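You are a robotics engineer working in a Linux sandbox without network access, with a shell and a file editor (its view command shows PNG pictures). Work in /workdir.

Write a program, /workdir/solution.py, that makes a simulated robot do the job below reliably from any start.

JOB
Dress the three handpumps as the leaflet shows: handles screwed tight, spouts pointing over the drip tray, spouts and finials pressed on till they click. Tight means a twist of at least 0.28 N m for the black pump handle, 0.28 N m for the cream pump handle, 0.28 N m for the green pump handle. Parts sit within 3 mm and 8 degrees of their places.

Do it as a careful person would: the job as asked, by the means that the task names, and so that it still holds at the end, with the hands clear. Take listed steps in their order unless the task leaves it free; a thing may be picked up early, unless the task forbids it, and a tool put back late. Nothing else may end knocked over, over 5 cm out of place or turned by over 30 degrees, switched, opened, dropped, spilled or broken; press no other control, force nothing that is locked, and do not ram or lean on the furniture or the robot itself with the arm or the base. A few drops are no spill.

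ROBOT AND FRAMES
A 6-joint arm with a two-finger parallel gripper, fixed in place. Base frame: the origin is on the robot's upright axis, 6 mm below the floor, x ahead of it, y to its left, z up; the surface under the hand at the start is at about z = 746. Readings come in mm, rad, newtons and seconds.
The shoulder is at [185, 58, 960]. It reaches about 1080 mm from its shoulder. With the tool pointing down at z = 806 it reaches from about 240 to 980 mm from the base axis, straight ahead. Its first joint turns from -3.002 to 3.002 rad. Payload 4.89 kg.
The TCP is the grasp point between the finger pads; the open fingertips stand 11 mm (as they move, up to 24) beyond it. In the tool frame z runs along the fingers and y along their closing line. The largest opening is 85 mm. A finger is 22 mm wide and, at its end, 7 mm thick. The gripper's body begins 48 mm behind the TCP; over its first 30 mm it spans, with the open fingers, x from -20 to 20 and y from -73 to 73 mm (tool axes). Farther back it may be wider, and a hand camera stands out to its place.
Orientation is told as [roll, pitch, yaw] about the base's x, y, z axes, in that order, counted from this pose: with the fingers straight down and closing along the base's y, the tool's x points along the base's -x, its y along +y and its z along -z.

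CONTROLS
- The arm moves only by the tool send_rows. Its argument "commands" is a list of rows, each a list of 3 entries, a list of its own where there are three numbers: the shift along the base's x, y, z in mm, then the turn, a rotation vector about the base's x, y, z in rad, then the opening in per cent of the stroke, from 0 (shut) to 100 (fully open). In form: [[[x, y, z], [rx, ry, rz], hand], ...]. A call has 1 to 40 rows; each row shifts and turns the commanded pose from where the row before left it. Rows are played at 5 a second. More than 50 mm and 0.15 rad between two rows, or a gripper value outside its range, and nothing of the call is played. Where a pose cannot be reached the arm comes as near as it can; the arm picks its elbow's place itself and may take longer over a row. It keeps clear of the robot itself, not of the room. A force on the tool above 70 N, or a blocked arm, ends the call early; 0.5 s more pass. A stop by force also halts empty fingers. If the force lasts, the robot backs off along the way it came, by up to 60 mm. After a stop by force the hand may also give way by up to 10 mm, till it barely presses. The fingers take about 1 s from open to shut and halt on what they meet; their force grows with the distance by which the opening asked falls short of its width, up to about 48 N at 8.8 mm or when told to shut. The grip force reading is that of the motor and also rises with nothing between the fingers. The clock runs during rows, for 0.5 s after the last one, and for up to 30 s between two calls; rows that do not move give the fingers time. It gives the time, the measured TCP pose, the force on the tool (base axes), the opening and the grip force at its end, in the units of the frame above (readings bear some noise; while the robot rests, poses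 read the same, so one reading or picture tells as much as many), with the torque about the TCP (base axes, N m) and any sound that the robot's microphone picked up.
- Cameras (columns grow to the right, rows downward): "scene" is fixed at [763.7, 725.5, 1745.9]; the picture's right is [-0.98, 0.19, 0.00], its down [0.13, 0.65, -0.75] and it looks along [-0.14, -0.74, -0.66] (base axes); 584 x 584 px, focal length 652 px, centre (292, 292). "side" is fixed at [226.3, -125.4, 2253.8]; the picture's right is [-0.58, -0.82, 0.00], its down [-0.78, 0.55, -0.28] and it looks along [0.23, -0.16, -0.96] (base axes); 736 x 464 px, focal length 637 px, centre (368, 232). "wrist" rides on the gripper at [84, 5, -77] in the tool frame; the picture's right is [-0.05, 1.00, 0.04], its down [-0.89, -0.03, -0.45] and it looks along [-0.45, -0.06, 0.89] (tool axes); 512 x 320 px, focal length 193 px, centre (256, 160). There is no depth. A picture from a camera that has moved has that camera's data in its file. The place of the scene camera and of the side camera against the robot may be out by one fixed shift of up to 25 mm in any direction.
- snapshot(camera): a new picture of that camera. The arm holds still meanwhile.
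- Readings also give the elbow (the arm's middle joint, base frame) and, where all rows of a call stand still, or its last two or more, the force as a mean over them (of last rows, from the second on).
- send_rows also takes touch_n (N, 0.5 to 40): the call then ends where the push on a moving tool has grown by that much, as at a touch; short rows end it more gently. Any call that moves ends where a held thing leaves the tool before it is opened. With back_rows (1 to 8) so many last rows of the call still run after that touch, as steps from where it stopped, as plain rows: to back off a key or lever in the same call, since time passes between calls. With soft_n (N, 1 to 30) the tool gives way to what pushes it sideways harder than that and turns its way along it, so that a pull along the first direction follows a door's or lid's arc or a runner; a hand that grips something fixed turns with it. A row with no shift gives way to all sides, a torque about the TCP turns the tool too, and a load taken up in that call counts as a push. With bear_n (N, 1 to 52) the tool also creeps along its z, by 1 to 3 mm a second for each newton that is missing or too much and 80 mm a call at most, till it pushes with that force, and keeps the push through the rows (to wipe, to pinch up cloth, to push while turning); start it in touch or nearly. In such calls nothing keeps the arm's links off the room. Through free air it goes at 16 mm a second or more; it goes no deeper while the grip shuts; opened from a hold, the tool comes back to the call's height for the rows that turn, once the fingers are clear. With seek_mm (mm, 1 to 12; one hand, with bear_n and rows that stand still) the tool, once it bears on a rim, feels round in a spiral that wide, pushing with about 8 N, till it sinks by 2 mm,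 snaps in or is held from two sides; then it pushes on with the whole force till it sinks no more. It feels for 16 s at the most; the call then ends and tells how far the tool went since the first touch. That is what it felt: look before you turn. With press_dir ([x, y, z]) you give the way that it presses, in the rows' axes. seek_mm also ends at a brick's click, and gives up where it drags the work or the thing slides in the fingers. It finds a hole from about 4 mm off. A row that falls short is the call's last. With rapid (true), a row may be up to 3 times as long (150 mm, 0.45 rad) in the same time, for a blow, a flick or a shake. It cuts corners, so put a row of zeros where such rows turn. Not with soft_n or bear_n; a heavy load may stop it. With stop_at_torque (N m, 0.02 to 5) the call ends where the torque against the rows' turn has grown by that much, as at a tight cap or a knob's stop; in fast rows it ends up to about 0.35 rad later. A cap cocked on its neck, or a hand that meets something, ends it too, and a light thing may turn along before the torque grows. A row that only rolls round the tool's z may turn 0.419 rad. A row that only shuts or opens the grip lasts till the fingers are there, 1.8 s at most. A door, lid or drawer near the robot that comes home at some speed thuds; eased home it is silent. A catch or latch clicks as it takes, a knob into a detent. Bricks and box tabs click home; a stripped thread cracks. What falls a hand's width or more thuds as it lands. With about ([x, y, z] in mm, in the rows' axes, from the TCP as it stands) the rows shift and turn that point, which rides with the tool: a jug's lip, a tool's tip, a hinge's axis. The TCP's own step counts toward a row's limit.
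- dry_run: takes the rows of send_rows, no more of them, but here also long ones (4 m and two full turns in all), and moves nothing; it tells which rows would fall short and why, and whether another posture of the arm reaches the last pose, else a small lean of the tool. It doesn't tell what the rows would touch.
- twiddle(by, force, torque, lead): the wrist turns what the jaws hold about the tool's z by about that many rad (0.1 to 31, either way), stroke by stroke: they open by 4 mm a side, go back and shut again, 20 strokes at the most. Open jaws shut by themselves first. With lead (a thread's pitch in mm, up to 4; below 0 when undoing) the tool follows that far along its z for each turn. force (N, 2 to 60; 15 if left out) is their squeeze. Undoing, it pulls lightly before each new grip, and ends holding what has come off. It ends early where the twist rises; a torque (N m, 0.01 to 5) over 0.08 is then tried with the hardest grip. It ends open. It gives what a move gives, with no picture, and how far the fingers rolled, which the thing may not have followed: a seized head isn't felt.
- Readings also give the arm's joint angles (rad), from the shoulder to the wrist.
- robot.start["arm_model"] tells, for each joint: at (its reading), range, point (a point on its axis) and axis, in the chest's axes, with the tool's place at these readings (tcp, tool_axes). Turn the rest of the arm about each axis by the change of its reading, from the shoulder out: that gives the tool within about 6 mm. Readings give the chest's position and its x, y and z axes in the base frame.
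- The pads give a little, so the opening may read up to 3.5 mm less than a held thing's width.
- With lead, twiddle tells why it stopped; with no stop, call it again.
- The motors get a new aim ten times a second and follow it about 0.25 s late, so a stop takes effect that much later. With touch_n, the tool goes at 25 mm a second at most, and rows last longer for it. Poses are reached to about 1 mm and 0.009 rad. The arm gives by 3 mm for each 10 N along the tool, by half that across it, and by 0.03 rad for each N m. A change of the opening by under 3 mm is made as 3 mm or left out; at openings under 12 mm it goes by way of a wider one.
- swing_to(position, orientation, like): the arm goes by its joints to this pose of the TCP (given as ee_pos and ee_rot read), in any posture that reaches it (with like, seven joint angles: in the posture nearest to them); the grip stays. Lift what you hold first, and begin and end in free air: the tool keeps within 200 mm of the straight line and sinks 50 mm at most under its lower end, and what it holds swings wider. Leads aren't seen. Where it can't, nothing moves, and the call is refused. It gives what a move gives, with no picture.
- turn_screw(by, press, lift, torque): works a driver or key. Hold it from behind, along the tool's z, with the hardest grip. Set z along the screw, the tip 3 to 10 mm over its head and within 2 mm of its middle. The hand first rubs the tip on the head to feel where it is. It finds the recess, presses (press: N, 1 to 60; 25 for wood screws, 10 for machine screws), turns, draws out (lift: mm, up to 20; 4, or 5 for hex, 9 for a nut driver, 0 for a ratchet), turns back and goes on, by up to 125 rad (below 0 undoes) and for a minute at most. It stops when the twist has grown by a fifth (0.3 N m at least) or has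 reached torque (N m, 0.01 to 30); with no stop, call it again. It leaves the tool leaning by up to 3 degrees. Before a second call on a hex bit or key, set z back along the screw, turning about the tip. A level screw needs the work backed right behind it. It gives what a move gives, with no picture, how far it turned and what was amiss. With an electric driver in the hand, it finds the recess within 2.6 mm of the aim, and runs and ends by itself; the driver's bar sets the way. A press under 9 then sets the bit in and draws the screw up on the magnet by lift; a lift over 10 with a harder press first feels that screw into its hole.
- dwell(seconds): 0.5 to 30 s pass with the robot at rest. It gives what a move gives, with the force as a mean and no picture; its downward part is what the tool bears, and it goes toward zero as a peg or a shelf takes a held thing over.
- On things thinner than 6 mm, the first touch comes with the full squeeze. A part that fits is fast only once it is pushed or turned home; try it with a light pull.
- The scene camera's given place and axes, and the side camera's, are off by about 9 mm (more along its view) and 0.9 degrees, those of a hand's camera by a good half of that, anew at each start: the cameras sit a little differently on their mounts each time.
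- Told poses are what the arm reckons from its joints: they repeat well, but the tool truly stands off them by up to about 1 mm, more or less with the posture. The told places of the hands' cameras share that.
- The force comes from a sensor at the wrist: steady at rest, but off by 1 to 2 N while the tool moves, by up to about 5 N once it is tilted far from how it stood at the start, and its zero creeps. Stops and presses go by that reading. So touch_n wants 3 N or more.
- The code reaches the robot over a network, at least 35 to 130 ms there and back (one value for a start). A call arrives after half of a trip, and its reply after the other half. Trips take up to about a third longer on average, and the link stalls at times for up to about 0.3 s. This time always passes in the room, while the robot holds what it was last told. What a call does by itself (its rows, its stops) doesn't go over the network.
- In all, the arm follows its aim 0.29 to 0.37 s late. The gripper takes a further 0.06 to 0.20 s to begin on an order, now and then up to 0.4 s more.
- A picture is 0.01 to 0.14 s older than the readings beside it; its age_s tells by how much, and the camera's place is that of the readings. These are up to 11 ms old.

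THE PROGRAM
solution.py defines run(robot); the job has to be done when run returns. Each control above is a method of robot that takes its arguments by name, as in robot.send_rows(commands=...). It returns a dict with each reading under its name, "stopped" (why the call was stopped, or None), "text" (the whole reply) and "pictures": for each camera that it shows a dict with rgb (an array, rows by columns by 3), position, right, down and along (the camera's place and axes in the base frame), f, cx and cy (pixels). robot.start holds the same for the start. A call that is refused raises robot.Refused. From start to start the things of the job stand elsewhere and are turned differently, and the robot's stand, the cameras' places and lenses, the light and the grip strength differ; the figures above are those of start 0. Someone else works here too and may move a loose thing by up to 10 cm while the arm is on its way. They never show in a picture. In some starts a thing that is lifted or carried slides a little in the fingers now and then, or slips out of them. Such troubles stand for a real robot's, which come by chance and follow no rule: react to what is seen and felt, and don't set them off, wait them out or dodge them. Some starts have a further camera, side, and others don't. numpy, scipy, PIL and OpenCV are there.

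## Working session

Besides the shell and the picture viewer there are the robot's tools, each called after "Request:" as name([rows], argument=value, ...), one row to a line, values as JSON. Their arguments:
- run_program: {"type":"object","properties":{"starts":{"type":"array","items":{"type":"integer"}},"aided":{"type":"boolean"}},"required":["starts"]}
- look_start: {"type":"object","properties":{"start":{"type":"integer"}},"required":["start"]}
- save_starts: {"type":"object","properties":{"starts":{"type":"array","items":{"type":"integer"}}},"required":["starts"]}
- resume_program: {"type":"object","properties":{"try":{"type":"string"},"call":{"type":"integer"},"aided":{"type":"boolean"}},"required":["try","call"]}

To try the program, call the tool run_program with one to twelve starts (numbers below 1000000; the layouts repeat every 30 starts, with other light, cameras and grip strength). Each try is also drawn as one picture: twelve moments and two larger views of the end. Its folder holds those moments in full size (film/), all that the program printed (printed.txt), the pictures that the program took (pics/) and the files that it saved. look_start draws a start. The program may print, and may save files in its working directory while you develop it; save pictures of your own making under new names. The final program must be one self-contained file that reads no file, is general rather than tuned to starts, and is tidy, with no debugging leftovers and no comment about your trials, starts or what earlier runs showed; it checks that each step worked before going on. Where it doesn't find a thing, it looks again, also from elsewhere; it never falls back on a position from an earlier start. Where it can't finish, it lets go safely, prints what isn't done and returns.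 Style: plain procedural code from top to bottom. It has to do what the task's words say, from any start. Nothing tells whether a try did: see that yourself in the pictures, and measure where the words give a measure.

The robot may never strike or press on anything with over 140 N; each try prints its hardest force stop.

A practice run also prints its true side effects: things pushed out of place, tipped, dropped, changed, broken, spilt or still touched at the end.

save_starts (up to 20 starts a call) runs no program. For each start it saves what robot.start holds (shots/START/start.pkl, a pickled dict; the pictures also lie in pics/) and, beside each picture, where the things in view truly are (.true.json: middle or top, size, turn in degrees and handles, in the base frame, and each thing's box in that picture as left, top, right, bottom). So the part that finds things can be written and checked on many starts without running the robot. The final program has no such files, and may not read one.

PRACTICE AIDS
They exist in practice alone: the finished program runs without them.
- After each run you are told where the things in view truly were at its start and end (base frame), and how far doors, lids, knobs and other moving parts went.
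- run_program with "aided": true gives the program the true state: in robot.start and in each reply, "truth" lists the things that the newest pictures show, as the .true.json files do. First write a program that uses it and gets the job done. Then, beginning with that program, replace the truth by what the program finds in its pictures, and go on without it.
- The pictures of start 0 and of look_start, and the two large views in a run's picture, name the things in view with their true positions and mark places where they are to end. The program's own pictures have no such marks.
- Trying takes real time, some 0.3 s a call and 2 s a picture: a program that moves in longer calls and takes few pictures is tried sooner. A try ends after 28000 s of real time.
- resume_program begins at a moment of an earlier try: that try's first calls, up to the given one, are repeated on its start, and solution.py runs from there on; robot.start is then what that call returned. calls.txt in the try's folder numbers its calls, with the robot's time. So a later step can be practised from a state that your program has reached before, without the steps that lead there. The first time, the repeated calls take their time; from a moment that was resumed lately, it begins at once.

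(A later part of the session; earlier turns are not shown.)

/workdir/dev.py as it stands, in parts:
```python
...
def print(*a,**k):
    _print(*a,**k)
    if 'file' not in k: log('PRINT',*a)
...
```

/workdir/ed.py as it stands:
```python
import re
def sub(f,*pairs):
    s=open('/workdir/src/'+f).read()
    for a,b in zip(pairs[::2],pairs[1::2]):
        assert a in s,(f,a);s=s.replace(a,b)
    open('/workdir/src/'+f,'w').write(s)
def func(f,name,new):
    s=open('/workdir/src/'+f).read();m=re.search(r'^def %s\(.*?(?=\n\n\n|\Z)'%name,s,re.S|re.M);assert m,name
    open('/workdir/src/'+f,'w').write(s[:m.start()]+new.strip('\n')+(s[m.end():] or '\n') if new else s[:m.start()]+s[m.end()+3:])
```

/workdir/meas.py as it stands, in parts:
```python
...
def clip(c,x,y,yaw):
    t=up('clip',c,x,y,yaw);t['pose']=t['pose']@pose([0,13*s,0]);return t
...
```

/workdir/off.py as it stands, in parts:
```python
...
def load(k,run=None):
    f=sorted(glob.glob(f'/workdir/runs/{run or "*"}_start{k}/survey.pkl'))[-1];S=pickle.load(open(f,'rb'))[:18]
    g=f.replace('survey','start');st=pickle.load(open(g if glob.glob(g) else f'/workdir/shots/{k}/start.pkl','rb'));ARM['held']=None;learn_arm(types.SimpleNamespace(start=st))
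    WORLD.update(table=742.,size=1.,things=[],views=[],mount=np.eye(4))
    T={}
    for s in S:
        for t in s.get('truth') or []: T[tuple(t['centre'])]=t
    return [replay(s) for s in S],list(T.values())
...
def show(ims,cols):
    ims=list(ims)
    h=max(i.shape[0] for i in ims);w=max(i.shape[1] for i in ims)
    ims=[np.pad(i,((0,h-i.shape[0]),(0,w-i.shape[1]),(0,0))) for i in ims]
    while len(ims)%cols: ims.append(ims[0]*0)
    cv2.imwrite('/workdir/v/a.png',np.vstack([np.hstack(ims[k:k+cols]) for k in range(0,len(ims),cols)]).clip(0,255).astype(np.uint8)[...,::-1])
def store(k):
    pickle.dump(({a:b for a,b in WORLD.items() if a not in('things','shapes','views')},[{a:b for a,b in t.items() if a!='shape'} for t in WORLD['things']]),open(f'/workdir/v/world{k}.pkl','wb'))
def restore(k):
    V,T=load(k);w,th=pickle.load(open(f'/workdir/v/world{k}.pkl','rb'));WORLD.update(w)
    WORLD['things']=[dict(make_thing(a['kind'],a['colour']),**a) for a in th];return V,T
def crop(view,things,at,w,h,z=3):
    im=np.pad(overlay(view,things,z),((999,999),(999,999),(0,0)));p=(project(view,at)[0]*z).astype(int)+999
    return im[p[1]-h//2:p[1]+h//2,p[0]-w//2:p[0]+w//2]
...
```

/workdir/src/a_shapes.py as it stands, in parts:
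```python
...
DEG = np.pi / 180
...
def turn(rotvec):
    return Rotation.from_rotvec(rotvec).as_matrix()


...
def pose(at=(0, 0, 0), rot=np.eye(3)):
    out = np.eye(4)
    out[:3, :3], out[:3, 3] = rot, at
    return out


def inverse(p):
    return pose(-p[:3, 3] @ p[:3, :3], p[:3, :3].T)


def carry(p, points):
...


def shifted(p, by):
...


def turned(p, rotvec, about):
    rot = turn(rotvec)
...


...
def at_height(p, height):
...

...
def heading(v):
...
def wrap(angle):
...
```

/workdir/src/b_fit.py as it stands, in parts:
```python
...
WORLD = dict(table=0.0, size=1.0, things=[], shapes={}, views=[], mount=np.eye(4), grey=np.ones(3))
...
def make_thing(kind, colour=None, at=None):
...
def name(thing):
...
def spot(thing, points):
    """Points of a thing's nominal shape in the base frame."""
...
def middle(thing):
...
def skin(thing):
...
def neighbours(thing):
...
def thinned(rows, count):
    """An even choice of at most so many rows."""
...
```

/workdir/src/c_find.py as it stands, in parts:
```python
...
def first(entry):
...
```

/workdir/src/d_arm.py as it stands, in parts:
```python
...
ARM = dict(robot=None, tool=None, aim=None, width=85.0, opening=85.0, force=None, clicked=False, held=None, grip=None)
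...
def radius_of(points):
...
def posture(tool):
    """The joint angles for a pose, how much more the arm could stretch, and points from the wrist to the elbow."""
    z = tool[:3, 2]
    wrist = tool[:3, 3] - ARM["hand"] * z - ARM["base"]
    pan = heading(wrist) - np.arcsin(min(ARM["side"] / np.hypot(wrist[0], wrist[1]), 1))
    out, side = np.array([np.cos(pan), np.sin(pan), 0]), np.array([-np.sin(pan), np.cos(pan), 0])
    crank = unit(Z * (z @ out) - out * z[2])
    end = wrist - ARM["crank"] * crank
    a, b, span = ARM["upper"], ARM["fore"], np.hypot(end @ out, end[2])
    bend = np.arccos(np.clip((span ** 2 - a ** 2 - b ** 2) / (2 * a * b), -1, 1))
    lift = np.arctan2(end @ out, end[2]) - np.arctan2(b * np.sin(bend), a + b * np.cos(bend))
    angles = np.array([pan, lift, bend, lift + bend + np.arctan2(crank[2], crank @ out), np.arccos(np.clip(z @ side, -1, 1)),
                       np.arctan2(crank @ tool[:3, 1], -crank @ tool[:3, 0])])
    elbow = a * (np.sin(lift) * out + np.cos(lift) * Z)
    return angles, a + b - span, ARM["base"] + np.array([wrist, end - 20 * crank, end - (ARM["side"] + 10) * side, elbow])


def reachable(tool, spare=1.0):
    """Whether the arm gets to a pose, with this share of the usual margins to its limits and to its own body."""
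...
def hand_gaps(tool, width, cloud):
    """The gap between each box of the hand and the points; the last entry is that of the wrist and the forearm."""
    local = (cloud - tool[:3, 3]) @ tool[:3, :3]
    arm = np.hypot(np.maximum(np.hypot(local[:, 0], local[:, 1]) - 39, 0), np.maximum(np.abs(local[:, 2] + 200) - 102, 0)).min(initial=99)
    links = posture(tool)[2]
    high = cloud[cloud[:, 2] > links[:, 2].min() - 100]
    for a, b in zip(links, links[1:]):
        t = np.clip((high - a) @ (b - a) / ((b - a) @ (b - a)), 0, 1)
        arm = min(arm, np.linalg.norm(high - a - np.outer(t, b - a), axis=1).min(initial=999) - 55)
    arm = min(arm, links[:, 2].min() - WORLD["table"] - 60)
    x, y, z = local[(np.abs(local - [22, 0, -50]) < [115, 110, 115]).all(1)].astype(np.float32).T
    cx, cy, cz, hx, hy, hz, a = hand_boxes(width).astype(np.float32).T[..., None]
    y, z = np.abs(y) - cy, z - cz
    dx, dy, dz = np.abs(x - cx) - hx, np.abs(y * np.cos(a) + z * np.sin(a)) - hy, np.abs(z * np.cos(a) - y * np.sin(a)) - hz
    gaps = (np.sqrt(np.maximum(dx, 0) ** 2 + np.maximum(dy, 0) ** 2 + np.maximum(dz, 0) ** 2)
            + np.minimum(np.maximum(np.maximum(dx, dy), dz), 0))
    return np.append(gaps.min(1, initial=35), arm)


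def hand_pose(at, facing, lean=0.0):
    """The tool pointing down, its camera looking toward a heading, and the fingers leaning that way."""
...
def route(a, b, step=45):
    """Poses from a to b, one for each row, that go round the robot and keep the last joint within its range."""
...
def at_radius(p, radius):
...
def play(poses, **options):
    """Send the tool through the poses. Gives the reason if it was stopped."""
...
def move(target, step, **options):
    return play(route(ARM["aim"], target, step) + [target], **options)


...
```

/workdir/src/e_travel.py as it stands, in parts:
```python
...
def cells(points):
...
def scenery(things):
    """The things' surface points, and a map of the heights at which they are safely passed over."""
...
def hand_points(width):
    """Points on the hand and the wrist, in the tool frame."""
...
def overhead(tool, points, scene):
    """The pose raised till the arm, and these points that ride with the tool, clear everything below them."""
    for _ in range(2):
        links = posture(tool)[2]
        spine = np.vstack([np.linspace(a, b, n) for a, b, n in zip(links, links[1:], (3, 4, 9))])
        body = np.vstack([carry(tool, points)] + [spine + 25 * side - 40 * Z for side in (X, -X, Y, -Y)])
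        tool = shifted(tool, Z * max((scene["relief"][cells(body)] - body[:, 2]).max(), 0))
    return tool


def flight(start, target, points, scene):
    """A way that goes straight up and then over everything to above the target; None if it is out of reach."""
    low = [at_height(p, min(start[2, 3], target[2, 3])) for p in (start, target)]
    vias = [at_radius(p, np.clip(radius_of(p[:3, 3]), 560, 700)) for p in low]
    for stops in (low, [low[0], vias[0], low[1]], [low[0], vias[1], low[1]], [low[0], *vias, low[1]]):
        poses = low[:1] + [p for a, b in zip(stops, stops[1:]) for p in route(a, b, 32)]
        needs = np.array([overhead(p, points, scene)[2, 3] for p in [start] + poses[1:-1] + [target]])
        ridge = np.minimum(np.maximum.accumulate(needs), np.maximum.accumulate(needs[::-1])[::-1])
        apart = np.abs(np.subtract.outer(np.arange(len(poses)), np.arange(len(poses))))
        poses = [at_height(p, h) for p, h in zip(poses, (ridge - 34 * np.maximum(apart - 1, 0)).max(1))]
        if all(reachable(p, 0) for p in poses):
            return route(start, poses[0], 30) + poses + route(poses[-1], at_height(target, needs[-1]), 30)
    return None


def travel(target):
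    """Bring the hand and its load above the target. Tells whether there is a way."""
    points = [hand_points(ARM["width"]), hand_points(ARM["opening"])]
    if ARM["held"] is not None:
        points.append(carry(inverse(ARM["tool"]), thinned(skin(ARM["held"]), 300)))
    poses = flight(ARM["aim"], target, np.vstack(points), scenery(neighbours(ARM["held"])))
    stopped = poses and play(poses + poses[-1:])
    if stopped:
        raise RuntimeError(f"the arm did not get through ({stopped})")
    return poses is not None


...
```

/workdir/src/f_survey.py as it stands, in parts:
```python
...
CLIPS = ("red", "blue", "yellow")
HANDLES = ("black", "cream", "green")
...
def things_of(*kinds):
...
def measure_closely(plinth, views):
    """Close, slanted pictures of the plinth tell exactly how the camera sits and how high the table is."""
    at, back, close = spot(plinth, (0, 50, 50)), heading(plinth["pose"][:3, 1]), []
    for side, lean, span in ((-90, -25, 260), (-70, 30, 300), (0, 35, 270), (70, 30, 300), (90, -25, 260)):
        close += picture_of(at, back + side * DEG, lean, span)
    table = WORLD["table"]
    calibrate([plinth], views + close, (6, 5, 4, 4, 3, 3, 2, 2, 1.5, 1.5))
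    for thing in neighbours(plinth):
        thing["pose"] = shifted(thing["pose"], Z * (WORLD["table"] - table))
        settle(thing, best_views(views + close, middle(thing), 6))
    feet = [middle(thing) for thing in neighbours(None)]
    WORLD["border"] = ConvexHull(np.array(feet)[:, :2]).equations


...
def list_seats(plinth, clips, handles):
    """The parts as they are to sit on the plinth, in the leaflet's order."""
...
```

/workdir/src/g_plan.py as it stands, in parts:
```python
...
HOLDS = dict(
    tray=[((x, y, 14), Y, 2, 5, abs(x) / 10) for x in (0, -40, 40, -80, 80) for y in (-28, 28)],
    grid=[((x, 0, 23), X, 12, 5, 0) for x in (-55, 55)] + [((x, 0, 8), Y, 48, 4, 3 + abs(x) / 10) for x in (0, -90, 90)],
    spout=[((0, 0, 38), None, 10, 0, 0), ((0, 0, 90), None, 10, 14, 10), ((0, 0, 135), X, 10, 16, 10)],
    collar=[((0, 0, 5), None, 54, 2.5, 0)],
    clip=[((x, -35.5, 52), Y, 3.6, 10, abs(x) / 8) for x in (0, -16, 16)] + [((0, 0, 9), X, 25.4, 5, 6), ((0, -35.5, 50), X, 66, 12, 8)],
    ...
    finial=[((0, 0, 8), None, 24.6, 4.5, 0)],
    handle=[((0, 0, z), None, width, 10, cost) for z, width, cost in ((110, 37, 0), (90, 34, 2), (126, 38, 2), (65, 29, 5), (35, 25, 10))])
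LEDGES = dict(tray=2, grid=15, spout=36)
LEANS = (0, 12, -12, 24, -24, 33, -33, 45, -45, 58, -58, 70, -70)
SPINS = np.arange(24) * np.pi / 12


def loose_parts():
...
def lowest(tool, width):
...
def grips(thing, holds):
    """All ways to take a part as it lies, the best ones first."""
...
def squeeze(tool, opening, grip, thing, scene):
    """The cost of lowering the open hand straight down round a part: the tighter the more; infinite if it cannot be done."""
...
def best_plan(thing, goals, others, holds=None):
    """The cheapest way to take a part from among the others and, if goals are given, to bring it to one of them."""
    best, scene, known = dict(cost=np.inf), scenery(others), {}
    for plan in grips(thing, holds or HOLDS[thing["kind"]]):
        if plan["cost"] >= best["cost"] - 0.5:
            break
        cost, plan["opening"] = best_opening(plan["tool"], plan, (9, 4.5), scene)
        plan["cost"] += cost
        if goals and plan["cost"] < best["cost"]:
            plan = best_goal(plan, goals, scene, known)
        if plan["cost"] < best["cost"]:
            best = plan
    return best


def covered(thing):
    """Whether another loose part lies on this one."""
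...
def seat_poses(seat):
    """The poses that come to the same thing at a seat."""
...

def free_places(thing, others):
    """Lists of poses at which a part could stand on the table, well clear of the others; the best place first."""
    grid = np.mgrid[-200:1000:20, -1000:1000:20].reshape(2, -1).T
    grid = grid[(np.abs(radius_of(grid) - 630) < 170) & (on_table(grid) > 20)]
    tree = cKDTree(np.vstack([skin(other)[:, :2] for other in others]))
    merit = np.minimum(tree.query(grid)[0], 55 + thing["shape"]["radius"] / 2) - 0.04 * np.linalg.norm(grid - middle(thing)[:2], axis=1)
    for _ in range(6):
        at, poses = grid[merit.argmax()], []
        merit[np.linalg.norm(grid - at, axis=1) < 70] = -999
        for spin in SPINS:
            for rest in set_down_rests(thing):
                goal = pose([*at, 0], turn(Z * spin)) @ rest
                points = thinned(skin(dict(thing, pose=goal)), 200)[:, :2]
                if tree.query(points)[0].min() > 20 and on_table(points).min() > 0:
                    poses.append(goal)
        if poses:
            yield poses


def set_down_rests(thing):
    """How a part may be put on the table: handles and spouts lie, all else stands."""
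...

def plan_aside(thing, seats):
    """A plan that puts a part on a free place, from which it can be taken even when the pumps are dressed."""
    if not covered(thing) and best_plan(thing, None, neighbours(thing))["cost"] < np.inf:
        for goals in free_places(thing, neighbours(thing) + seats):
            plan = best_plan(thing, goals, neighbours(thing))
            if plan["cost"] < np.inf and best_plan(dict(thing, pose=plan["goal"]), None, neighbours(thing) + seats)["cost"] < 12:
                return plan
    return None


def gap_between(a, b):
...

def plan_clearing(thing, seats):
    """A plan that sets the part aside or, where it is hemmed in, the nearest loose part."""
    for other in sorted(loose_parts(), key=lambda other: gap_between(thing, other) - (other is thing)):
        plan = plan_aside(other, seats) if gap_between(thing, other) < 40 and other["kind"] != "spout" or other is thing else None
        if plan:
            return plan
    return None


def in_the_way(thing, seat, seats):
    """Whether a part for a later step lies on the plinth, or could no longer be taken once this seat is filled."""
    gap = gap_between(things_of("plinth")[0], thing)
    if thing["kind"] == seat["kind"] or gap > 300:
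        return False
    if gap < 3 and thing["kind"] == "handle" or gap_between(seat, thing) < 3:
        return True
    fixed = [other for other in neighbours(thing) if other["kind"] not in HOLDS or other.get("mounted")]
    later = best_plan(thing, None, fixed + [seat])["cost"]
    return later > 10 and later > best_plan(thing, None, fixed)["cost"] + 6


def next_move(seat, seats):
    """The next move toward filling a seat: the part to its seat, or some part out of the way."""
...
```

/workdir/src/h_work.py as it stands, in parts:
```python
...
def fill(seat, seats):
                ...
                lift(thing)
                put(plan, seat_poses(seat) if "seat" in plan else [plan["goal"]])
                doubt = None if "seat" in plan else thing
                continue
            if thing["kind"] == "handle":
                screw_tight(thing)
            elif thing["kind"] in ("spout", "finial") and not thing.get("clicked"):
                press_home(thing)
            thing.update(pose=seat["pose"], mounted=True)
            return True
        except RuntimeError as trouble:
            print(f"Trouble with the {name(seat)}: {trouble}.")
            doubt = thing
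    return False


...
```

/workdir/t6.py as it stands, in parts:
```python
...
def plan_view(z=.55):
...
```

View /workdir/v/a.png

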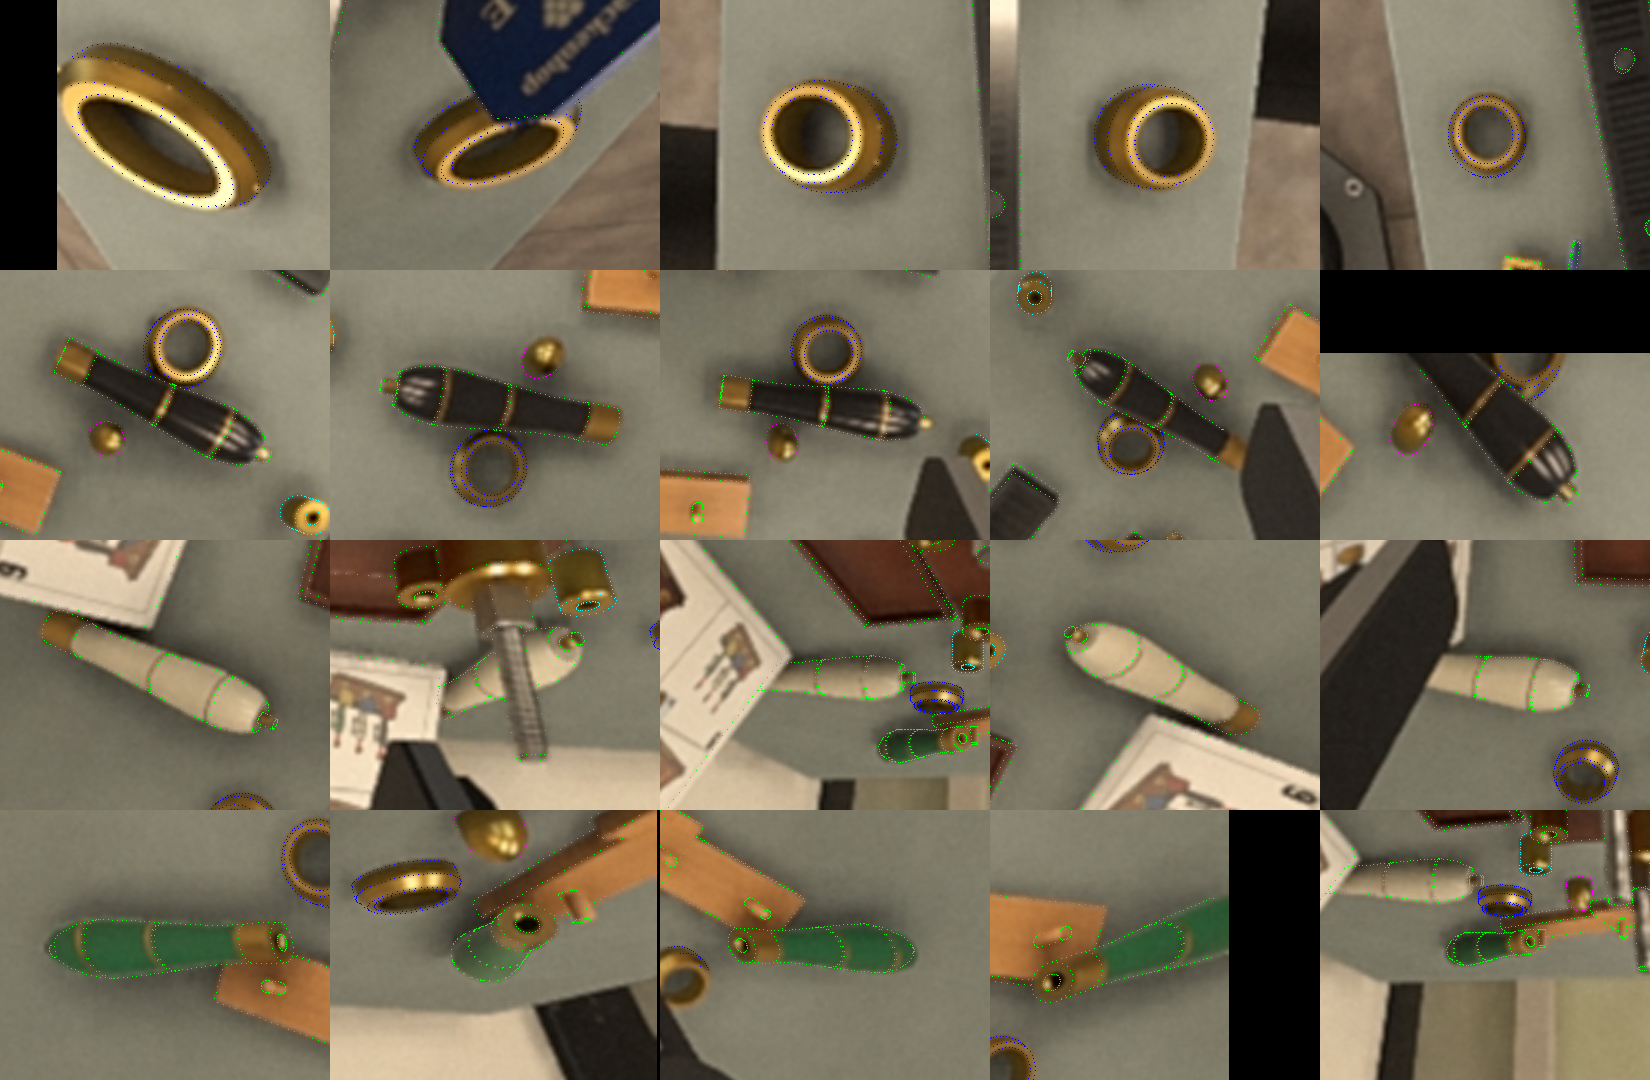

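```bash
cd /workdir && python3 - <<'E'
from ed import *
sub('d_arm.py','return play(route(ARM["aim"], target, step) + [target], **options)','return play(route(ARM["aim"], target, step) + [target] * (1 if step < 20 else 4), **options)')
sub('e_travel.py','play(poses + poses[-1:])','play(poses + poses[-1:] * 4)')
sub('g_plan.py','''for z, width, cost in ((110, 37, 0), (90, 34, 2), (126, 38, 2), (65, 29, 5), (35, 25, 10))])''','''
            for z, width, cost in ((110, 37, 0), (90, 34, 2), (126, 38, 2), (65, 29, 5), (35, 25, 10), (11, 25.6, 20), (163, 8.6, 25))])''','10, cost) \n','10, cost)\n')
E
cat > t4.py <<'E'
from off import *
def lean(t): return '%d%s'%(round(np.arccos(min(1,-t[2,2]))/DEG),'-' if t[2,0]>.05 else '')
def why(tool):
    angles, stretch, links = posture(tool)
    m = np.r_[angles - ARM["limits"][:, 0], ARM["limits"][:, 1] - angles, 1.97 - abs(angles[0]), angles[3] - 0.4,1.32 - abs(angles[4] - np.pi / 2), stretch / 100, (radius_of(links[0]) - 220) / 200]
    return m.argmin(),round(m.min(),2)
def fly(a,b,w,held):
    pts=np.vstack([hand_points(w)]+([carry(inverse(a),thinned(skin(held),300))] if held else []));sc=scenery(neighbours(held))
    f=flight(a,b,pts,sc)
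    if not f: pickle.dump((a,b,pts,sc,WORLD['table']),open('v/nofly_%d_%d.pkl'%(K,time.time()%1000),'wb'))
    return '' if f else ' NOFLIGHT'
def simulate(k,verbose=False):
    global K;K=k
    V,T=restore(k);P=WORLD['things'][0];seats=list_seats(P,CLIPS,HANDLES);t0=time.time();out=[];cur=hand_pose([500,-300,1100],0)
    for seat in seats:
        for n in range(7):
            p=next_move(seat,seats)
            if not p: out.append('FAIL '+name(seat));store(f'{k}fail');break
            t=p['thing'];f=fly(cur,p['tool'],p['opening'],None);cur=p['goal']@inverse(p['grip']);f+=fly(p['tool'],cur,p['width'],t)
            if verbose or f or 'seat' not in p or p['cost']>BASE.get(t['kind'],0)+10: out.append('%s%s c%.0f %s/%s z%d%s'%('' if 'seat' in p else 'ASIDE(%s) '%seat['kind'],name(t),p['cost'],lean(p['tool']),lean(cur),p['hold'][0][2],f))
            t['pose']=p['goal']
            if 'seat' in p: t['mounted']=True;break
        else: out.append('LOOP')
        if not p: break
    print(k,'%.0fs'%(time.time()-t0),' | '.join(out),flush=True)
BASE=dict(handle=9,spout=6,collar=4)
if __name__=='__main__':
    for k in sys.argv[1:]: simulate(int(k.strip('v')),'v' in k)
E
export OMP_NUM_THREADS=1 OPENBLAS_NUM_THREADS=1
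(python3 t4.py 9 11 12 15 > /tmp/a.txt 2>&1 &  python3 t4.py 16 19 22 25 > /tmp/b.txt 2>&1; wait); cat /tmp/a.txt /tmp/b.txt; ls v/nofly*
```

```text
9 63s ASIDE(tray) cream handle c5 0/10 z65 | ASIDE(collar) collar c2 12/12 z5 | cream handle c19 28-/63 z90 | FAIL finial
11 69s ASIDE(collar) collar c8 24/24 z5 | ferrule c12 12/12 z21 | ASIDE(handle) green handle c10 28/28 z110 | finial c18 45-/45- z8 | finial c11 45/45 z8
12 145s ASIDE(tray) collar c0 0/0 z5 | ASIDE(tray) ferrule c0 0/0 z14 | ASIDE(tray) ferrule c0 0/0 z14 | FAIL green handle
15 67s ASIDE(tray) collar c0 0/0 z5 | ASIDE(tray) collar c0 0/0 z5 | ASIDE(tray) collar c0 0/0 z5 | ASIDE(tray) collar c0 0/0 z5 | ASIDE(tray) collar c0 0/0 z5 | ASIDE(tray) collar c0 0/0 z5 | ASIDE(tray) collar c0 0/0 z5 | LOOP | ASIDE(spout) black handle c2 0/13 z126 | cream handle c10 45-/40 z126 NOFLIGHT | green handle c9 33-/55 z110 NOFLIGHT
16 49s ASIDE(spout) finial c1 12/12 z8
19 62s ASIDE(tray) ferrule c6 0/0 z14 | ASIDE(tray) black handle c9 19/24 z126 | ASIDE(collar) collar c1 12-/12- z5
22 60s ASIDE(spout) cream handle c7 28-/27- z110 | ASIDE(spout) ferrule c2 12/12 z14 | ferrule c3 0/0 z14 NOFLIGHT NOFLIGHT | FAIL finial
25 49s ASIDE(handle) cream handle c17 15/15 z110 | ASIDE(handle) green handle c8 24/34 z90
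v/nofly_15_143.pkl
v/nofly_15_145.pkl
v/nofly_22_964.pkl
```

```bash
cd /workdir && export OMP_NUM_THREADS=1 OPENBLAS_NUM_THREADS=1; cat > t7.py <<'E'
from t4 import *
ims=[]
for k,c in ((12,'green'),(15,'black')):
    V,T=restore(k);t=[t for t in things_of('handle') if t['colour']==c][0]
    ims+=[crop(v,WORLD['things'],middle(t),400,340,3) for v in t['views'][:4]]
    P=WORLD['things'][0];print(k,carry(inverse(P['pose']),spot(t,[(0,0,0),(0,0,165)]))/WORLD['size'],covered(t),t['score'])
show(ims,4)
for f in glob.glob('v/nofly*'):
    a,b,pts,sc,WORLD['table']=pickle.load(open(f,'rb'));print(f,a[:3,3],a[:3,2],posture(a)[0],'\n',b[:3,3],b[:3,2],posture(b)[0])
    low = [at_height(p, min(a[2, 3], b[2, 3])) for p in (a,b)]
    print([(int(overhead(p,pts,sc)[2,3]),*map(float,why(overhead(p,pts,sc)))) for p in [low[0]]+route(*low,32)[::2]])
E
python3 t7.py
```

```text
12 [[-175.61  120.91   13.82]
 [-206.26  -40.81   25.32]] False 0.5277058362884033
15 [[ -94.16  129.9    39.05]
 [-243.89   66.42   11.16]] False 0.5259217888226231
v/nofly_22_964.pkl [ 874.69 -398.09  764.83] [ 0. -0. -1.] [-0.6   1.31  0.43  1.74  1.57  1.49] 
 [ 543.98 -508.75  859.74] [ 0. -0. -1.] [-1.    0.64  1.47  2.11  1.57 -0.21]
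[(861, 15.0, 0.08), (969, 2.0, -0.03), (1000, 15.0, 0.2), (995, 15.0, 0.54), (1000, 15.0, 0.85), (995, 2.0, 1.05), (979, 12.0, 1.01)]
v/nofly_15_143.pkl [ 712.59 -152.61  785.02] [-0.63 -0.32 -0.71] [-0.26  1.02  0.99  1.37  2.06 -0.57] 
 [ 395.82 -487.32 1006.62] [-0.49  0.42 -0.76] [-1.1   0.67  1.01  1.01  1.81  2.85]
[(863, 14.0, 0.83), (866, 14.0, 0.84), (872, 14.0, 0.86), (881, 14.0, 0.88), (891, 13.0, 0.88), (902, 13.0, 0.88), (914, 13.0, 0.87), (925, 13.0, 0.86), (936, 13.0, 0.84), (945, 13.0, 0.82), (1082, 13.0, 0.48), (1165, 15.0, 0.18), (1199, 13.0, -0.08), (1201, 13.0, -0.1), (1047, 11.0, 0.44), (1061, 11.0, 0.21)]
v/nofly_15_145.pkl [ 710.52 -422.25  769.71] [-0.02  0.54 -0.84] [-0.86  1.14  0.74  1.41  1.23  0.59] 
 [ 309.89 -578.56  987.54] [ 0.36  0.74 -0.57] [-1.53  0.82  0.86  0.78  1.18 -2.85]
[(860, 15.0, 0.44), (860, 15.0, 0.49), (861, 15.0, 0.6), (953, 15.0, 0.46), (1013, 15.0, 0.34), (1112, 2.0, -0.03), (985, 13.0, 0.56), (1154, 15.0, -0.11), (1168, 15.0, -0.14), (1132, 13.0, 0.01), (1037, 13.0, 0.3), (1042, 5.0, 0.21)]
```

View /workdir/v/a.png

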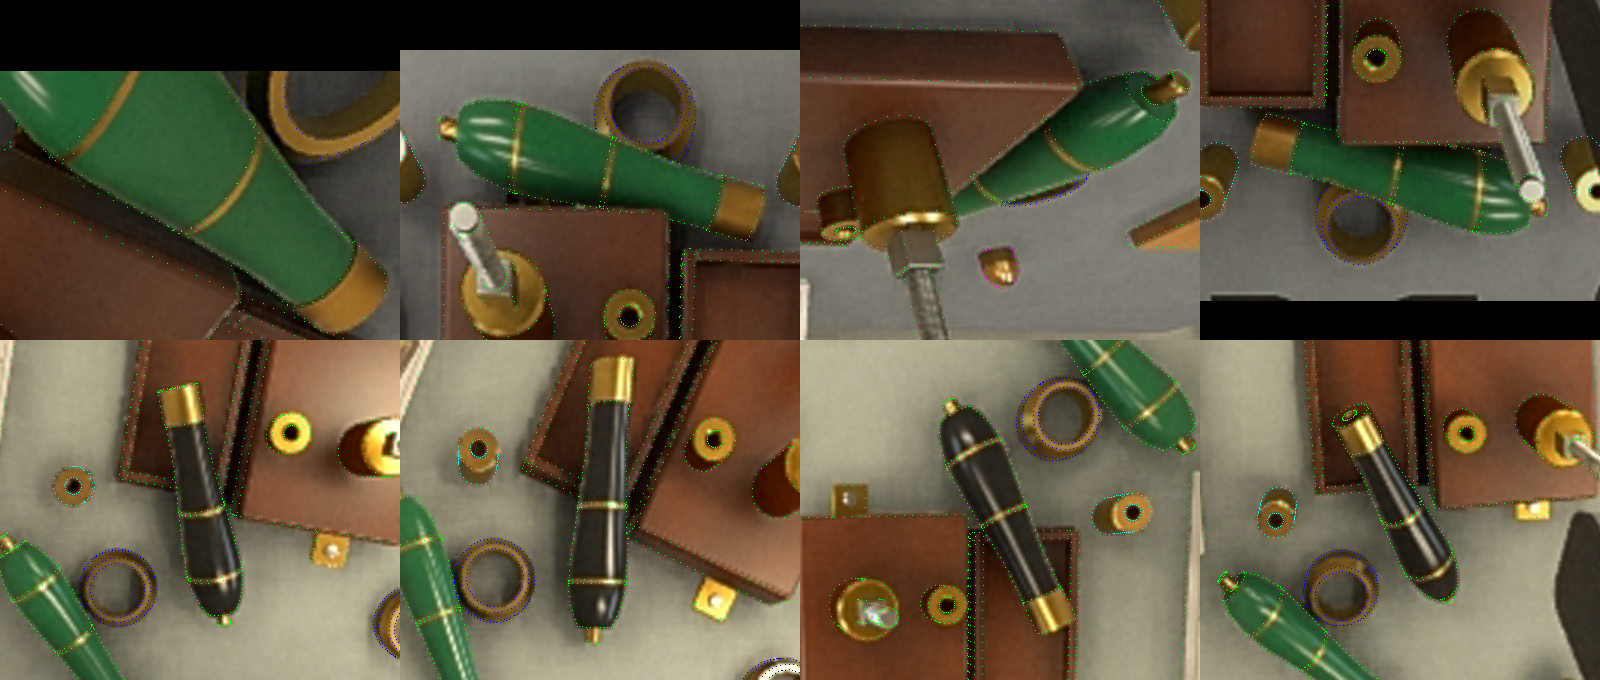

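```bash
cd /workdir && python3 - <<'E'
from ed import *
sub('g_plan.py','(163, 8.6, 25)','(168, 8.6, 25)')
func('e_travel.py','flight','''
def flight(start, target, points, scene):
    """A way that goes straight up and then over everything to above the target; None if it is out of reach."""
    a, b = (at_height(p, min(start[2, 3], target[2, 3])) for p in (start, target))
    outs, ins = ([[]] + [[at_radius(turned(p, Z * swing, ARM["base"]), radius)] for swing in (0, 0.25, -0.25, 0.5, -0.5)
                         for radius in (640, 480, 800)] for p in (a, b))
    for i, k in sorted(itertools.product(range(len(outs)), repeat=2), key=lambda pair: sum(pair) + 2 * min(pair)):
        stops = [a, *outs[i], *ins[k], b]
        poses = [a] + [p for leg in zip(stops, stops[1:]) for p in route(*leg, 32)]
        needs = np.array([overhead(p, points, scene)[2, 3] for p in [start] + poses[1:-1] + [target]])
        ridge = np.minimum(np.maximum.accumulate(needs), np.maximum.accumulate(needs[::-1])[::-1])
        apart = np.abs(np.subtract.outer(np.arange(len(poses)), np.arange(len(poses))))
        poses = [at_height(p, h) for p, h in zip(poses, (ridge - 34 * np.maximum(apart - 1, 0)).max(1))]
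        if all(reachable(p, 0) for p in poses):
            return route(start, poses[0], 30) + poses + route(poses[-1], at_height(target, needs[-1]), 30)
    return None
''')
func('g_plan.py','free_places','''
def free_places(thing, others):
    """Lists of poses at which a part could rest on the table, well clear of the others; the best place first."""
    room = np.zeros((520, 520), np.uint8)
    cv2.fillConvexPoly(room, np.int32(cells(WORLD["border"]))[::-1].T.copy(), 1)
    room = cv2.dilate(room, np.ones((7, 7)))
    room[cells(np.vstack([skin(other) for other in others]))] = 0
    room = 5 * cv2.distanceTransform(room, cv2.DIST_L2, 5)
    grid = np.mgrid[-300:1000:15, -1000:1000:15, 0:1].reshape(3, -1).T
    grid = grid[(np.abs(radius_of(grid) - 620) < 230) & (room[cells(grid)] > 30)]
    rests = [pose(rot=turn(Z * spin)) @ rest for rest in set_down_rests(thing) for spin in SPINS]
    rims = [thinned(skin(dict(thing, pose=rest)), 100) for rest in rests]
    clear = np.array([np.min([room[cells(grid + point)] for point in rim], axis=0) for rim in rims]).clip(0, 55)
    merit = clear.max(0) - 0.02 * np.linalg.norm((grid - middle(thing))[:, :2], axis=1) - 0.05 * np.abs(radius_of(grid) - 620)
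    for _ in range(8):
        k = merit.argmax()
        merit[np.linalg.norm(grid - grid[k], axis=1) < 70] = -999
        yield [shifted(rest, grid[k]) for rest, gap in zip(rests, clear[:, k]) if gap > max(20, 0.6 * clear[:, k].max())]
''')
func('g_plan.py','on_table','')
sub('f_survey.py','''    feet = [middle(thing) for thing in neighbours(None)]
    WORLD["border"] = ConvexHull(np.array(feet)[:, :2]).equations
''','''    feet = np.vstack([skin(thing)[:, :2] for thing in neighbours(None) if thing["kind"] != "handle"])
    WORLD["border"] = feet[ConvexHull(feet).vertices]
''')
func('g_plan.py','plan_aside','''
def fixtures():
    return [thing for thing in neighbours(None) if thing["kind"] not in HOLDS or thing.get("mounted")]


def later_cost(thing, seats):
    """What it will cost to bring a part to the last of its seats, when all seats before that one are filled."""
    last = max(k for k, seat in enumerate(seats) if seat["shape"] is thing["shape"])
    return best_plan(thing, seat_poses(seats[last]), fixtures() + [seat for seat in seats[:last] if "part" not in seat])["cost"]


def plan_aside(thing, seats):
    """A plan that puts a part on a free place, from which it can well be brought to its seat."""
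    options = []
    if not covered(thing) and best_plan(thing, None, neighbours(thing))["cost"] < np.inf:
        for goals in filter(None, free_places(thing, neighbours(None) + seats)):
            if thing["kind"] == "handle":
                goals = sorted(goals, key=lambda goal: goal[:3, 2] @ (goal[:3, 3] - ARM["base"]))[:len(goals) // 4 + 1]
            plan = best_plan(thing, goals, neighbours(thing))
            if plan["cost"] < np.inf:
                options.append((later_cost(dict(thing, pose=plan["goal"]), seats), plan))
                if options[-1][0] < 12 + 3 * len(options):
                    break
    return min(options, key=first)[1] if options else None
''')
func('g_plan.py','plan_clearing','''
def plan_clearing(thing, seats, depth=2):
    """A plan that sets the part aside or, where it is hemmed in, a loose part that keeps the hand from it."""
    plan = plan_aside(thing, seats)
    if plan or not depth:
        return plan
    take = best_plan(thing, None, fixtures())
    for other in sorted(loose_parts(), key=lambda other: gap_between(thing, other)):
        if other is not thing and take["cost"] < np.inf and not plan:
            tight = squeeze(take["tool"], take["opening"], take["grip"], thing, scenery([other])) == np.inf
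            if tight or covered(thing) and gap_between(thing, other) < 3:
                plan = plan_clearing(other, seats, depth - 1)
    return plan
''')
sub('g_plan.py','''    fixed = [other for other in neighbours(thing) if other["kind"] not in HOLDS or other.get("mounted")]
    later = best_plan(thing, None, fixed + [seat])["cost"]
    return later > 10 and later > best_plan(thing, None, fixed)["cost"] + 6''','''    later = best_plan(thing, None, fixtures() + [seat])["cost"]
    return later > 10 and later > best_plan(thing, None, fixtures())["cost"] + 6''','def in_the_way(thing, seat, seats):','def in_the_way(thing, seat):','in_the_way(thing, seat, seats)','in_the_way(thing, seat)')
sub('h_work.py','''            thing.update(pose=seat["pose"], mounted=True)
''','''            thing.update(pose=seat["pose"], mounted=True)
            seat["part"] = thing
''')
E
sed -i "s/if 'seat' in p: t\['mounted'\]=True;break/if 'seat' in p: t['mounted']=True;seat['part']=t;break/" t4.py
python3 - <<'E'
s=open('/workdir/t4.py').read()
s=s.replace("V,T=restore(k);P=","V,T=restore(k);feet=np.vstack([skin(t)[:,:2] for t in neighbours(None) if t['kind']!='handle']);WORLD['border']=feet[ConvexHull(feet).vertices];P=")
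open('/workdir/t4.py','w').write(s)
E
rm v/nofly*; export OMP_NUM_THREADS=1 OPENBLAS_NUM_THREADS=1
(python3 t4.py 9 12 15 > /tmp/a.txt 2>&1 &  python3 t4.py 19 22 25 > /tmp/b.txt 2>&1; wait); cat /tmp/a.txt /tmp/b.txt
```

```text
9 68s ASIDE(tray) cream handle c5 0/10 z65 | ASIDE(collar) collar c2 12/12 z5 | FAIL finial
12 86s ASIDE(tray) ferrule c0 0/0 z14 | ASIDE(tray) green handle c31 0/1 z168
15 47s ASIDE(tray) black handle c3 12-/1 z126
19 57s ASIDE(tray) black handle c30 0/7 z168 | ASIDE(collar) collar c1 12-/12- z5
22 61s ASIDE(spout) cream handle c7 28-/27- z110 | ASIDE(spout) ferrule c2 12/12 z14 | FAIL finial
25 49s ASIDE(handle) cream handle c17 15/15 z110 | ASIDE(handle) green handle c8 24/34 z90
```

```bash
cd /workdir && export OMP_NUM_THREADS=1 OPENBLAS_NUM_THREADS=1; cat > t7.py <<'E'
from t4 import *
import t6
ims=[]
for k in (9,22):
    restore(k);w,th=pickle.load(open(f'v/world{k}fail.pkl','rb'));WORLD.update(w);WORLD['things']=[dict(make_thing(a['kind'],a['colour']),**a) for a in th]
    ims.append(t6.plan_view());seats=list_seats(WORLD['things'][0],CLIPS,HANDLES)
    for t in loose_parts():
        p=best_plan(t,None,neighbours(t));q=best_plan(t,None,[o for o in neighbours(t) if not o.get('mounted')]);r=best_plan(t,None,things_of('plinth'))
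        print(k,name(t),radius_of(middle(t)),[(round(a['cost'],1),lean(a['tool'])) if 'tool' in a else None for a in (p,q,r)])
        if 'tool' in r: print(hand_gaps(r['tool'],r['opening'],scenery(neighbours(t))['cloud']),[name(o) for o in neighbours(t) if squeeze(r['tool'],r['opening'],r['grip'],t,scenery([o]))==np.inf])
show(ims,2)
E
python3 t7.py
```

```text
9 finial 1028.2085044598616 [None, (np.float64(4.7), '33'), (np.float64(4.7), '33')]
[ 35.    35.    35.    35.    35.    35.    35.    35.    35.    35.   -54.42] ['spout', 'finial', 'black handle']
9 finial 1027.0011030300327 [None, None, (np.float64(4.5), '33')]
[  6.61   9.23  -5.85  -3.26  -5.29  17.87  16.77  32.6   35.    35.   -54.05] ['leaflet', 'spout', 'spout', 'cream handle']
22 finial 1008.9329647616717 [None, (np.float64(4.0), '33-'), (np.float64(4.0), '33-')]
[ 35.    35.    30.2   32.78  32.89  35.    35.    35.    35.    35.   -33.3 ] ['spout', 'finial', 'red clip', 'black handle']
```

View /workdir/v/a.png

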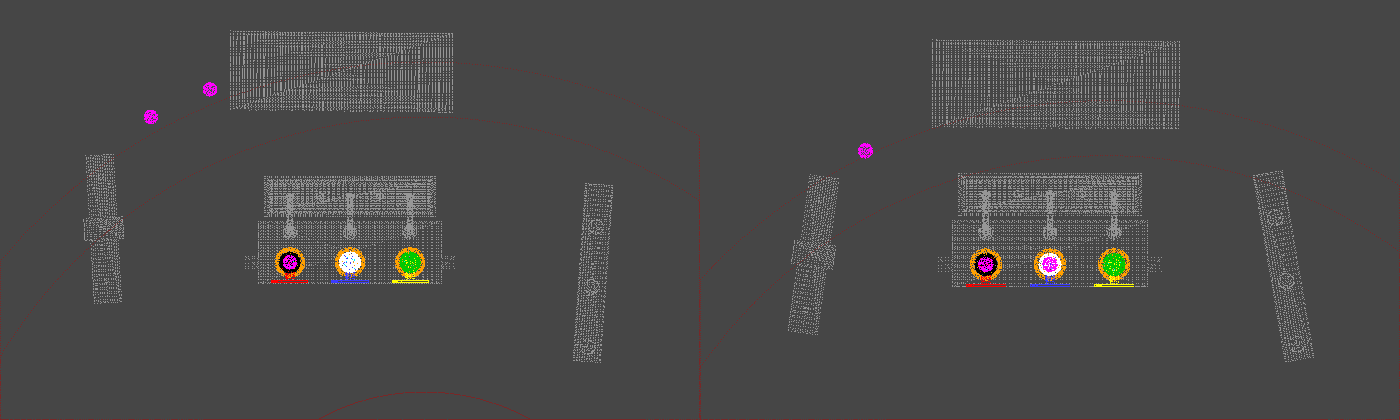

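```bash
cd /workdir && export OMP_NUM_THREADS=1 OPENBLAS_NUM_THREADS=1; cat > t7.py <<'E'
from t4 import *
restore(9);L=WORLD['things'][1];t=min(things_of('finial'),key=lambda t:gap_between(t,L));sc=scenery(neighbours(t))
print(carry(inverse(L['pose']),middle(t)),L['size']*233.5)
rows=[]
for p in grips(t,HOLDS['finial']):
    if reachable(p['tool'],0):
        g=np.min([hand_gaps(shifted(p['tool'],Z*r),p['width']+9,sc['cloud']) for r in (0,20,40,60,80,100)],0)
        rows.append((g.min(),lean(p['tool']),round(wrap(heading(p['tool'][:3,2])-heading(L['pose'][:3,1]))/DEG),g.round().astype(int),why(p['tool']),why(overhead(p['tool'],hand_points(35),sc)),round(lowest(p['tool'],35)-WORLD['table'])))
for r in sorted(rows,key=first)[::-1][:8]: print(*r[1:])
show([crop(v,WORLD['things'],middle(t),400,340,3) for v in t['views'][:3]],3)
E
python3 t7.py
```

```text
[-238.63   37.1    14.42] 201.97750000000002
33- -5 [12  6  7 -2  0 30 35 35 19 35 22] (np.int64(15), np.float64(0.03)) (np.int64(2), np.float64(-0.03)) 3
33 -5 [12  6  7 -2  0 30 35 35 12 35 22] (np.int64(15), np.float64(0.03)) (np.int64(2), np.float64(-0.03)) 3
33 10 [10  4  3 -6 -5 24 29 35  7 35 32] (np.int64(15), np.float64(0.16)) (np.int64(15), np.float64(0.08)) 3
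45- 55 [ 2  2 -6 -6 -6  6 -1 30 31 35 22] (np.int64(15), np.float64(0.26)) (np.int64(15), np.float64(0.25)) 3
45 55 [ 2  2 -6 -6 -6  6 -1 30  6 35 22] (np.int64(15), np.float64(0.26)) (np.int64(15), np.float64(0.25)) 3
33- 55 [ 5  6 -6 -5 -6  4 -3 32 35 35 23] (np.int64(15), np.float64(0.03)) (np.int64(15), np.float64(-0.08)) 3
33 55 [ 5  6 -6 -5 -6  4 -3 24 23 35 23] (np.int64(15), np.float64(0.03)) (np.int64(15), np.float64(-0.08)) 3
45- 40 [ 4  0 -6 -6 -6 14 13 32 35 35  5] (np.int64(11), np.float64(0.3)) (np.int64(11), np.float64(0.3)) 3
```

View /workdir/v/a.png

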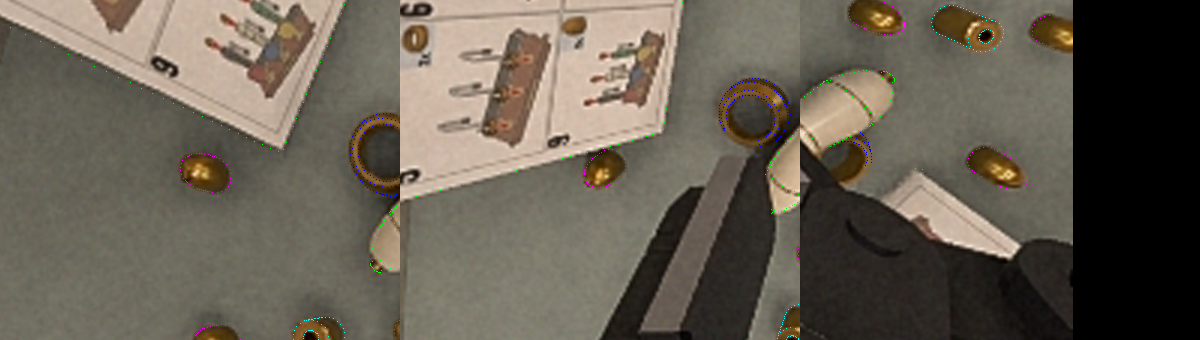

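```bash
cd /workdir && export OMP_NUM_THREADS=1 OPENBLAS_NUM_THREADS=1; sed -i 's/^for r in sorted.*/for r in rows:\n    if r[1][-1]=="-" and -25<r[2]<45 : print(*r[1:4],float(r[4][1]),float(r[5][1]),r[6])/; /^show/d' t7.py; python3 t7.py
```

```text
[-238.63   37.1    14.42] 201.97750000000002
33- -5 [12  6  7 -2  0 30 35 35 19 35 22] 0.03 -0.03 3
33- 25 [ 7  2 -3 -6 -6 18 17 35 32 35 28] 0.08 0.08 3
33- 40 [ 6  2 -6 -6 -6 12  4 35 34 35 30] 0.15 0.05 3
45- -5 [12  7  7  3  4 35 35 32 35 35 -9] 0.22 0.22 3
45- 25 [ 5  1 -4 -6 -6 22 28 32 35 35 -9] 0.06 0.06 3
45- 40 [ 4  0 -6 -6 -6 14 13 32 35 35  5] 0.3 0.3 3
58- -5 [ 12   7  12   9  10  35  27   8  35  35 -41] 0.16 0.16 2
58- 25 [  4  -1  -5  -6  -6  28  34   6  35  35 -54] 0.03 0.03 2
58- 40 [  1  -1  -6  -6  -6  16  16   7  35  35 -42] 0.22 0.22 2
70- -5 [ 12   7  12   8   9  20   4 -10  35  35 -68] 0.08 0.08 -2
70- 40 [  1  -2  -6  -6  -6  13  10 -12  35  35 -67] 0.12 0.12 -2
```

```bash
cd /workdir && python3 - <<'E'
from ed import *
sub('g_plan.py','33, -33, 45, -45, 58, -58','33, -33, 39, -39, 45, -45, 51, -51, 58, -58')
sub('d_arm.py','end - (ARM["side"] + 10) * side, elbow])','end - (ARM["side"] + 10) * side, elbow, elbow + 140 * side])',
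'''    for a, b in zip(links, links[1:]):
        t =''','''    for a, b, thick in zip(links, links[1:], (52, 52, 45, 65)):
        t =''','.min(initial=999) - 55)','.min(initial=999) - thick)')
sub('e_travel.py','(3, 4, 9)','(3, 4, 9, 4)')
s=open('src/g_plan.py').read()
s=s[:s.index('def plan_clearing')]+'''def with_room(thing, goals, plan, seats, depth):
    """The plan for a part or, where that saves enough, a plan that first sets aside a loose part that hems it in."""
    free = best_plan(thing, goals, fixtures()) if depth and plan["cost"] > 14 else plan
    for other in sorted(loose_parts(), key=lambda other: gap_between(thing, other)) if free["cost"] + 12 < plan["cost"] else []:
        tight = squeeze(free["tool"], free["opening"], free["grip"], thing, scenery([other])) == np.inf
        if other is not thing and (tight or covered(thing) and gap_between(thing, other) < 3):
            clearing = with_room(other, None, plan_aside(other, seats), seats, depth - 1)
            if clearing["cost"] + free["cost"] + 12 < plan["cost"]:
                return clearing
    return plan


def in_the_way(thing, seats):
    """Whether a part lies on the plinth, or could hardly be taken any more when its turn comes."""
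    if thing["kind"] == "handle" and gap_between(things_of("plinth")[0], thing) < 3:
        return True
    if any(gap_between(seat, thing) < 3 for seat in seats_before(thing, seats) if seat["kind"] != thing["kind"]):
        return True
    later = best_plan(thing, None, fixtures() + seats_before(thing, seats))["cost"]
    return later > 12 and later > best_plan(thing, None, fixtures())["cost"] + 8


def next_move(seat, seats):
    """The next move toward filling a seat: the part to its seat, or some part out of the way."""
    for thing in loose_parts():
        if thing.get("approved") is not thing["pose"]:
            if in_the_way(thing, seats):
                plan = with_room(thing, None, plan_aside(thing, seats), seats, 2)
                if plan["cost"] < np.inf:
                    return plan
            thing["approved"] = thing["pose"]
    parts, goals = [thing for thing in loose_parts() if thing["shape"] is seat["shape"]], seat_poses(seat)
    plans = [NO_PLAN] + [best_plan(thing, goals, neighbours(thing)) for thing in parts if not covered(thing)]
    best = dict(min(plans, key=lambda plan: plan["cost"]), seat=seat)
    if best["cost"] < np.inf:
        return with_room(best["thing"], goals, best, seats, 2)
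    for thing in parts:
        plans.append(with_room(thing, None, plan_aside(thing, seats), seats, 2))
    return min(plans, key=lambda plan: plan["cost"])
'''
open('src/g_plan.py','w').write(s)
func('g_plan.py','later_cost','''
def last_seat(thing, seats):
    return max(k for k, seat in enumerate(seats) if seat["shape"] is thing["shape"])


def seats_before(thing, seats):
    """The seats that are still empty, but will be filled when the last part like this one is fetched."""
    return [seat for seat in seats[:last_seat(thing, seats)] if "part" not in seat]
''')
func('g_plan.py','plan_aside','''
def plan_aside(thing, seats):
    """A plan that puts a part on a free place, from which it can well be brought to its seat."""
    options = []
    if not covered(thing) and best_plan(thing, None, neighbours(thing))["cost"] < np.inf:
        for goals in filter(None, free_places(thing, neighbours(None) + seats)):
            if thing["kind"] == "handle":
                goals = sorted(goals, key=lambda goal: goal[:3, 2] @ (goal[:3, 3] - ARM["base"]))[:len(goals) // 4 + 1]
            plan = best_plan(thing, goals, neighbours(thing))
            if plan["cost"] < np.inf:
                ends = seat_poses(seats[last_seat(thing, seats)])
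                options.append((best_plan(dict(thing, pose=plan["goal"]), ends, fixtures() + seats_before(thing, seats))["cost"], plan))
                if options[-1][0] < 12 + 3 * len(options):
                    break
    return min(options, key=first)[1] if options else NO_PLAN
''')
sub('g_plan.py','best, scene, known = dict(cost=np.inf), scenery(others), {}','best, scene, known = NO_PLAN, scenery(others), {}','SPINS = np.arange(24) * np.pi / 12\n','SPINS = np.arange(24) * np.pi / 12\nNO_PLAN = dict(cost=np.inf)\n')
E
sed -i "s/p=next_move(seat,seats)$/p=next_move(seat,seats);p=p if p['cost']<np.inf else None/" t4.py
export OMP_NUM_THREADS=1 OPENBLAS_NUM_THREADS=1
(python3 t4.py 9 12 15 0 1 2 4 5 > /tmp/a.txt 2>&1 &  python3 t4.py 19 22 25 6 7 8 10 11 > /tmp/b.txt 2>&1; wait); cat /tmp/a.txt /tmp/b.txt
```

```text
9 82s ASIDE(tray) finial c7 33/33 z8 | ASIDE(tray) finial c23 45-/45- z8 | ASIDE(tray) cream handle c5 0/10 z65 | collar c14 51-/51- z5
12 107s ASIDE(tray) ferrule c0 0/0 z14 | ASIDE(tray) green handle c31 0/1 z168
15 59s ASIDE(tray) black handle c3 12-/1 z126
0 64s 
1 57s ASIDE(tray) black handle c0 0/12 z110
2 59s ASIDE(handle) black handle c7 33/32 z110 | ASIDE(handle) green handle c7 15/15 z110
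4 66s ASIDE(handle) cream handle c2 0/1 z126
5 77s ASIDE(tray) cream handle c11 0/5 z65
19 96s ASIDE(tray) ferrule c6 0/0 z14 | ASIDE(tray) black handle c9 19/24 z126 | ASIDE(collar) collar c1 12-/12- z5
22 70s ASIDE(tray) cream handle c7 28-/27- z110
25 70s ASIDE(tray) cream handle c1 12-/11- z110 | ASIDE(handle) green handle c7 33/43 z110
6 59s ASIDE(tray) green handle c0 0/3 z110
7 61s cream handle c19 28-/63 z90
8 60s ASIDE(handle) green handle c2 12/12 z110
10 75s ferrule c29 58-/58- z21
11 77s ASIDE(collar) collar c4 24/24 z5 | ferrule c12 12/12 z21 | ASIDE(handle) green handle c10 28/28 z110 | finial c18 45-/45- z8
```

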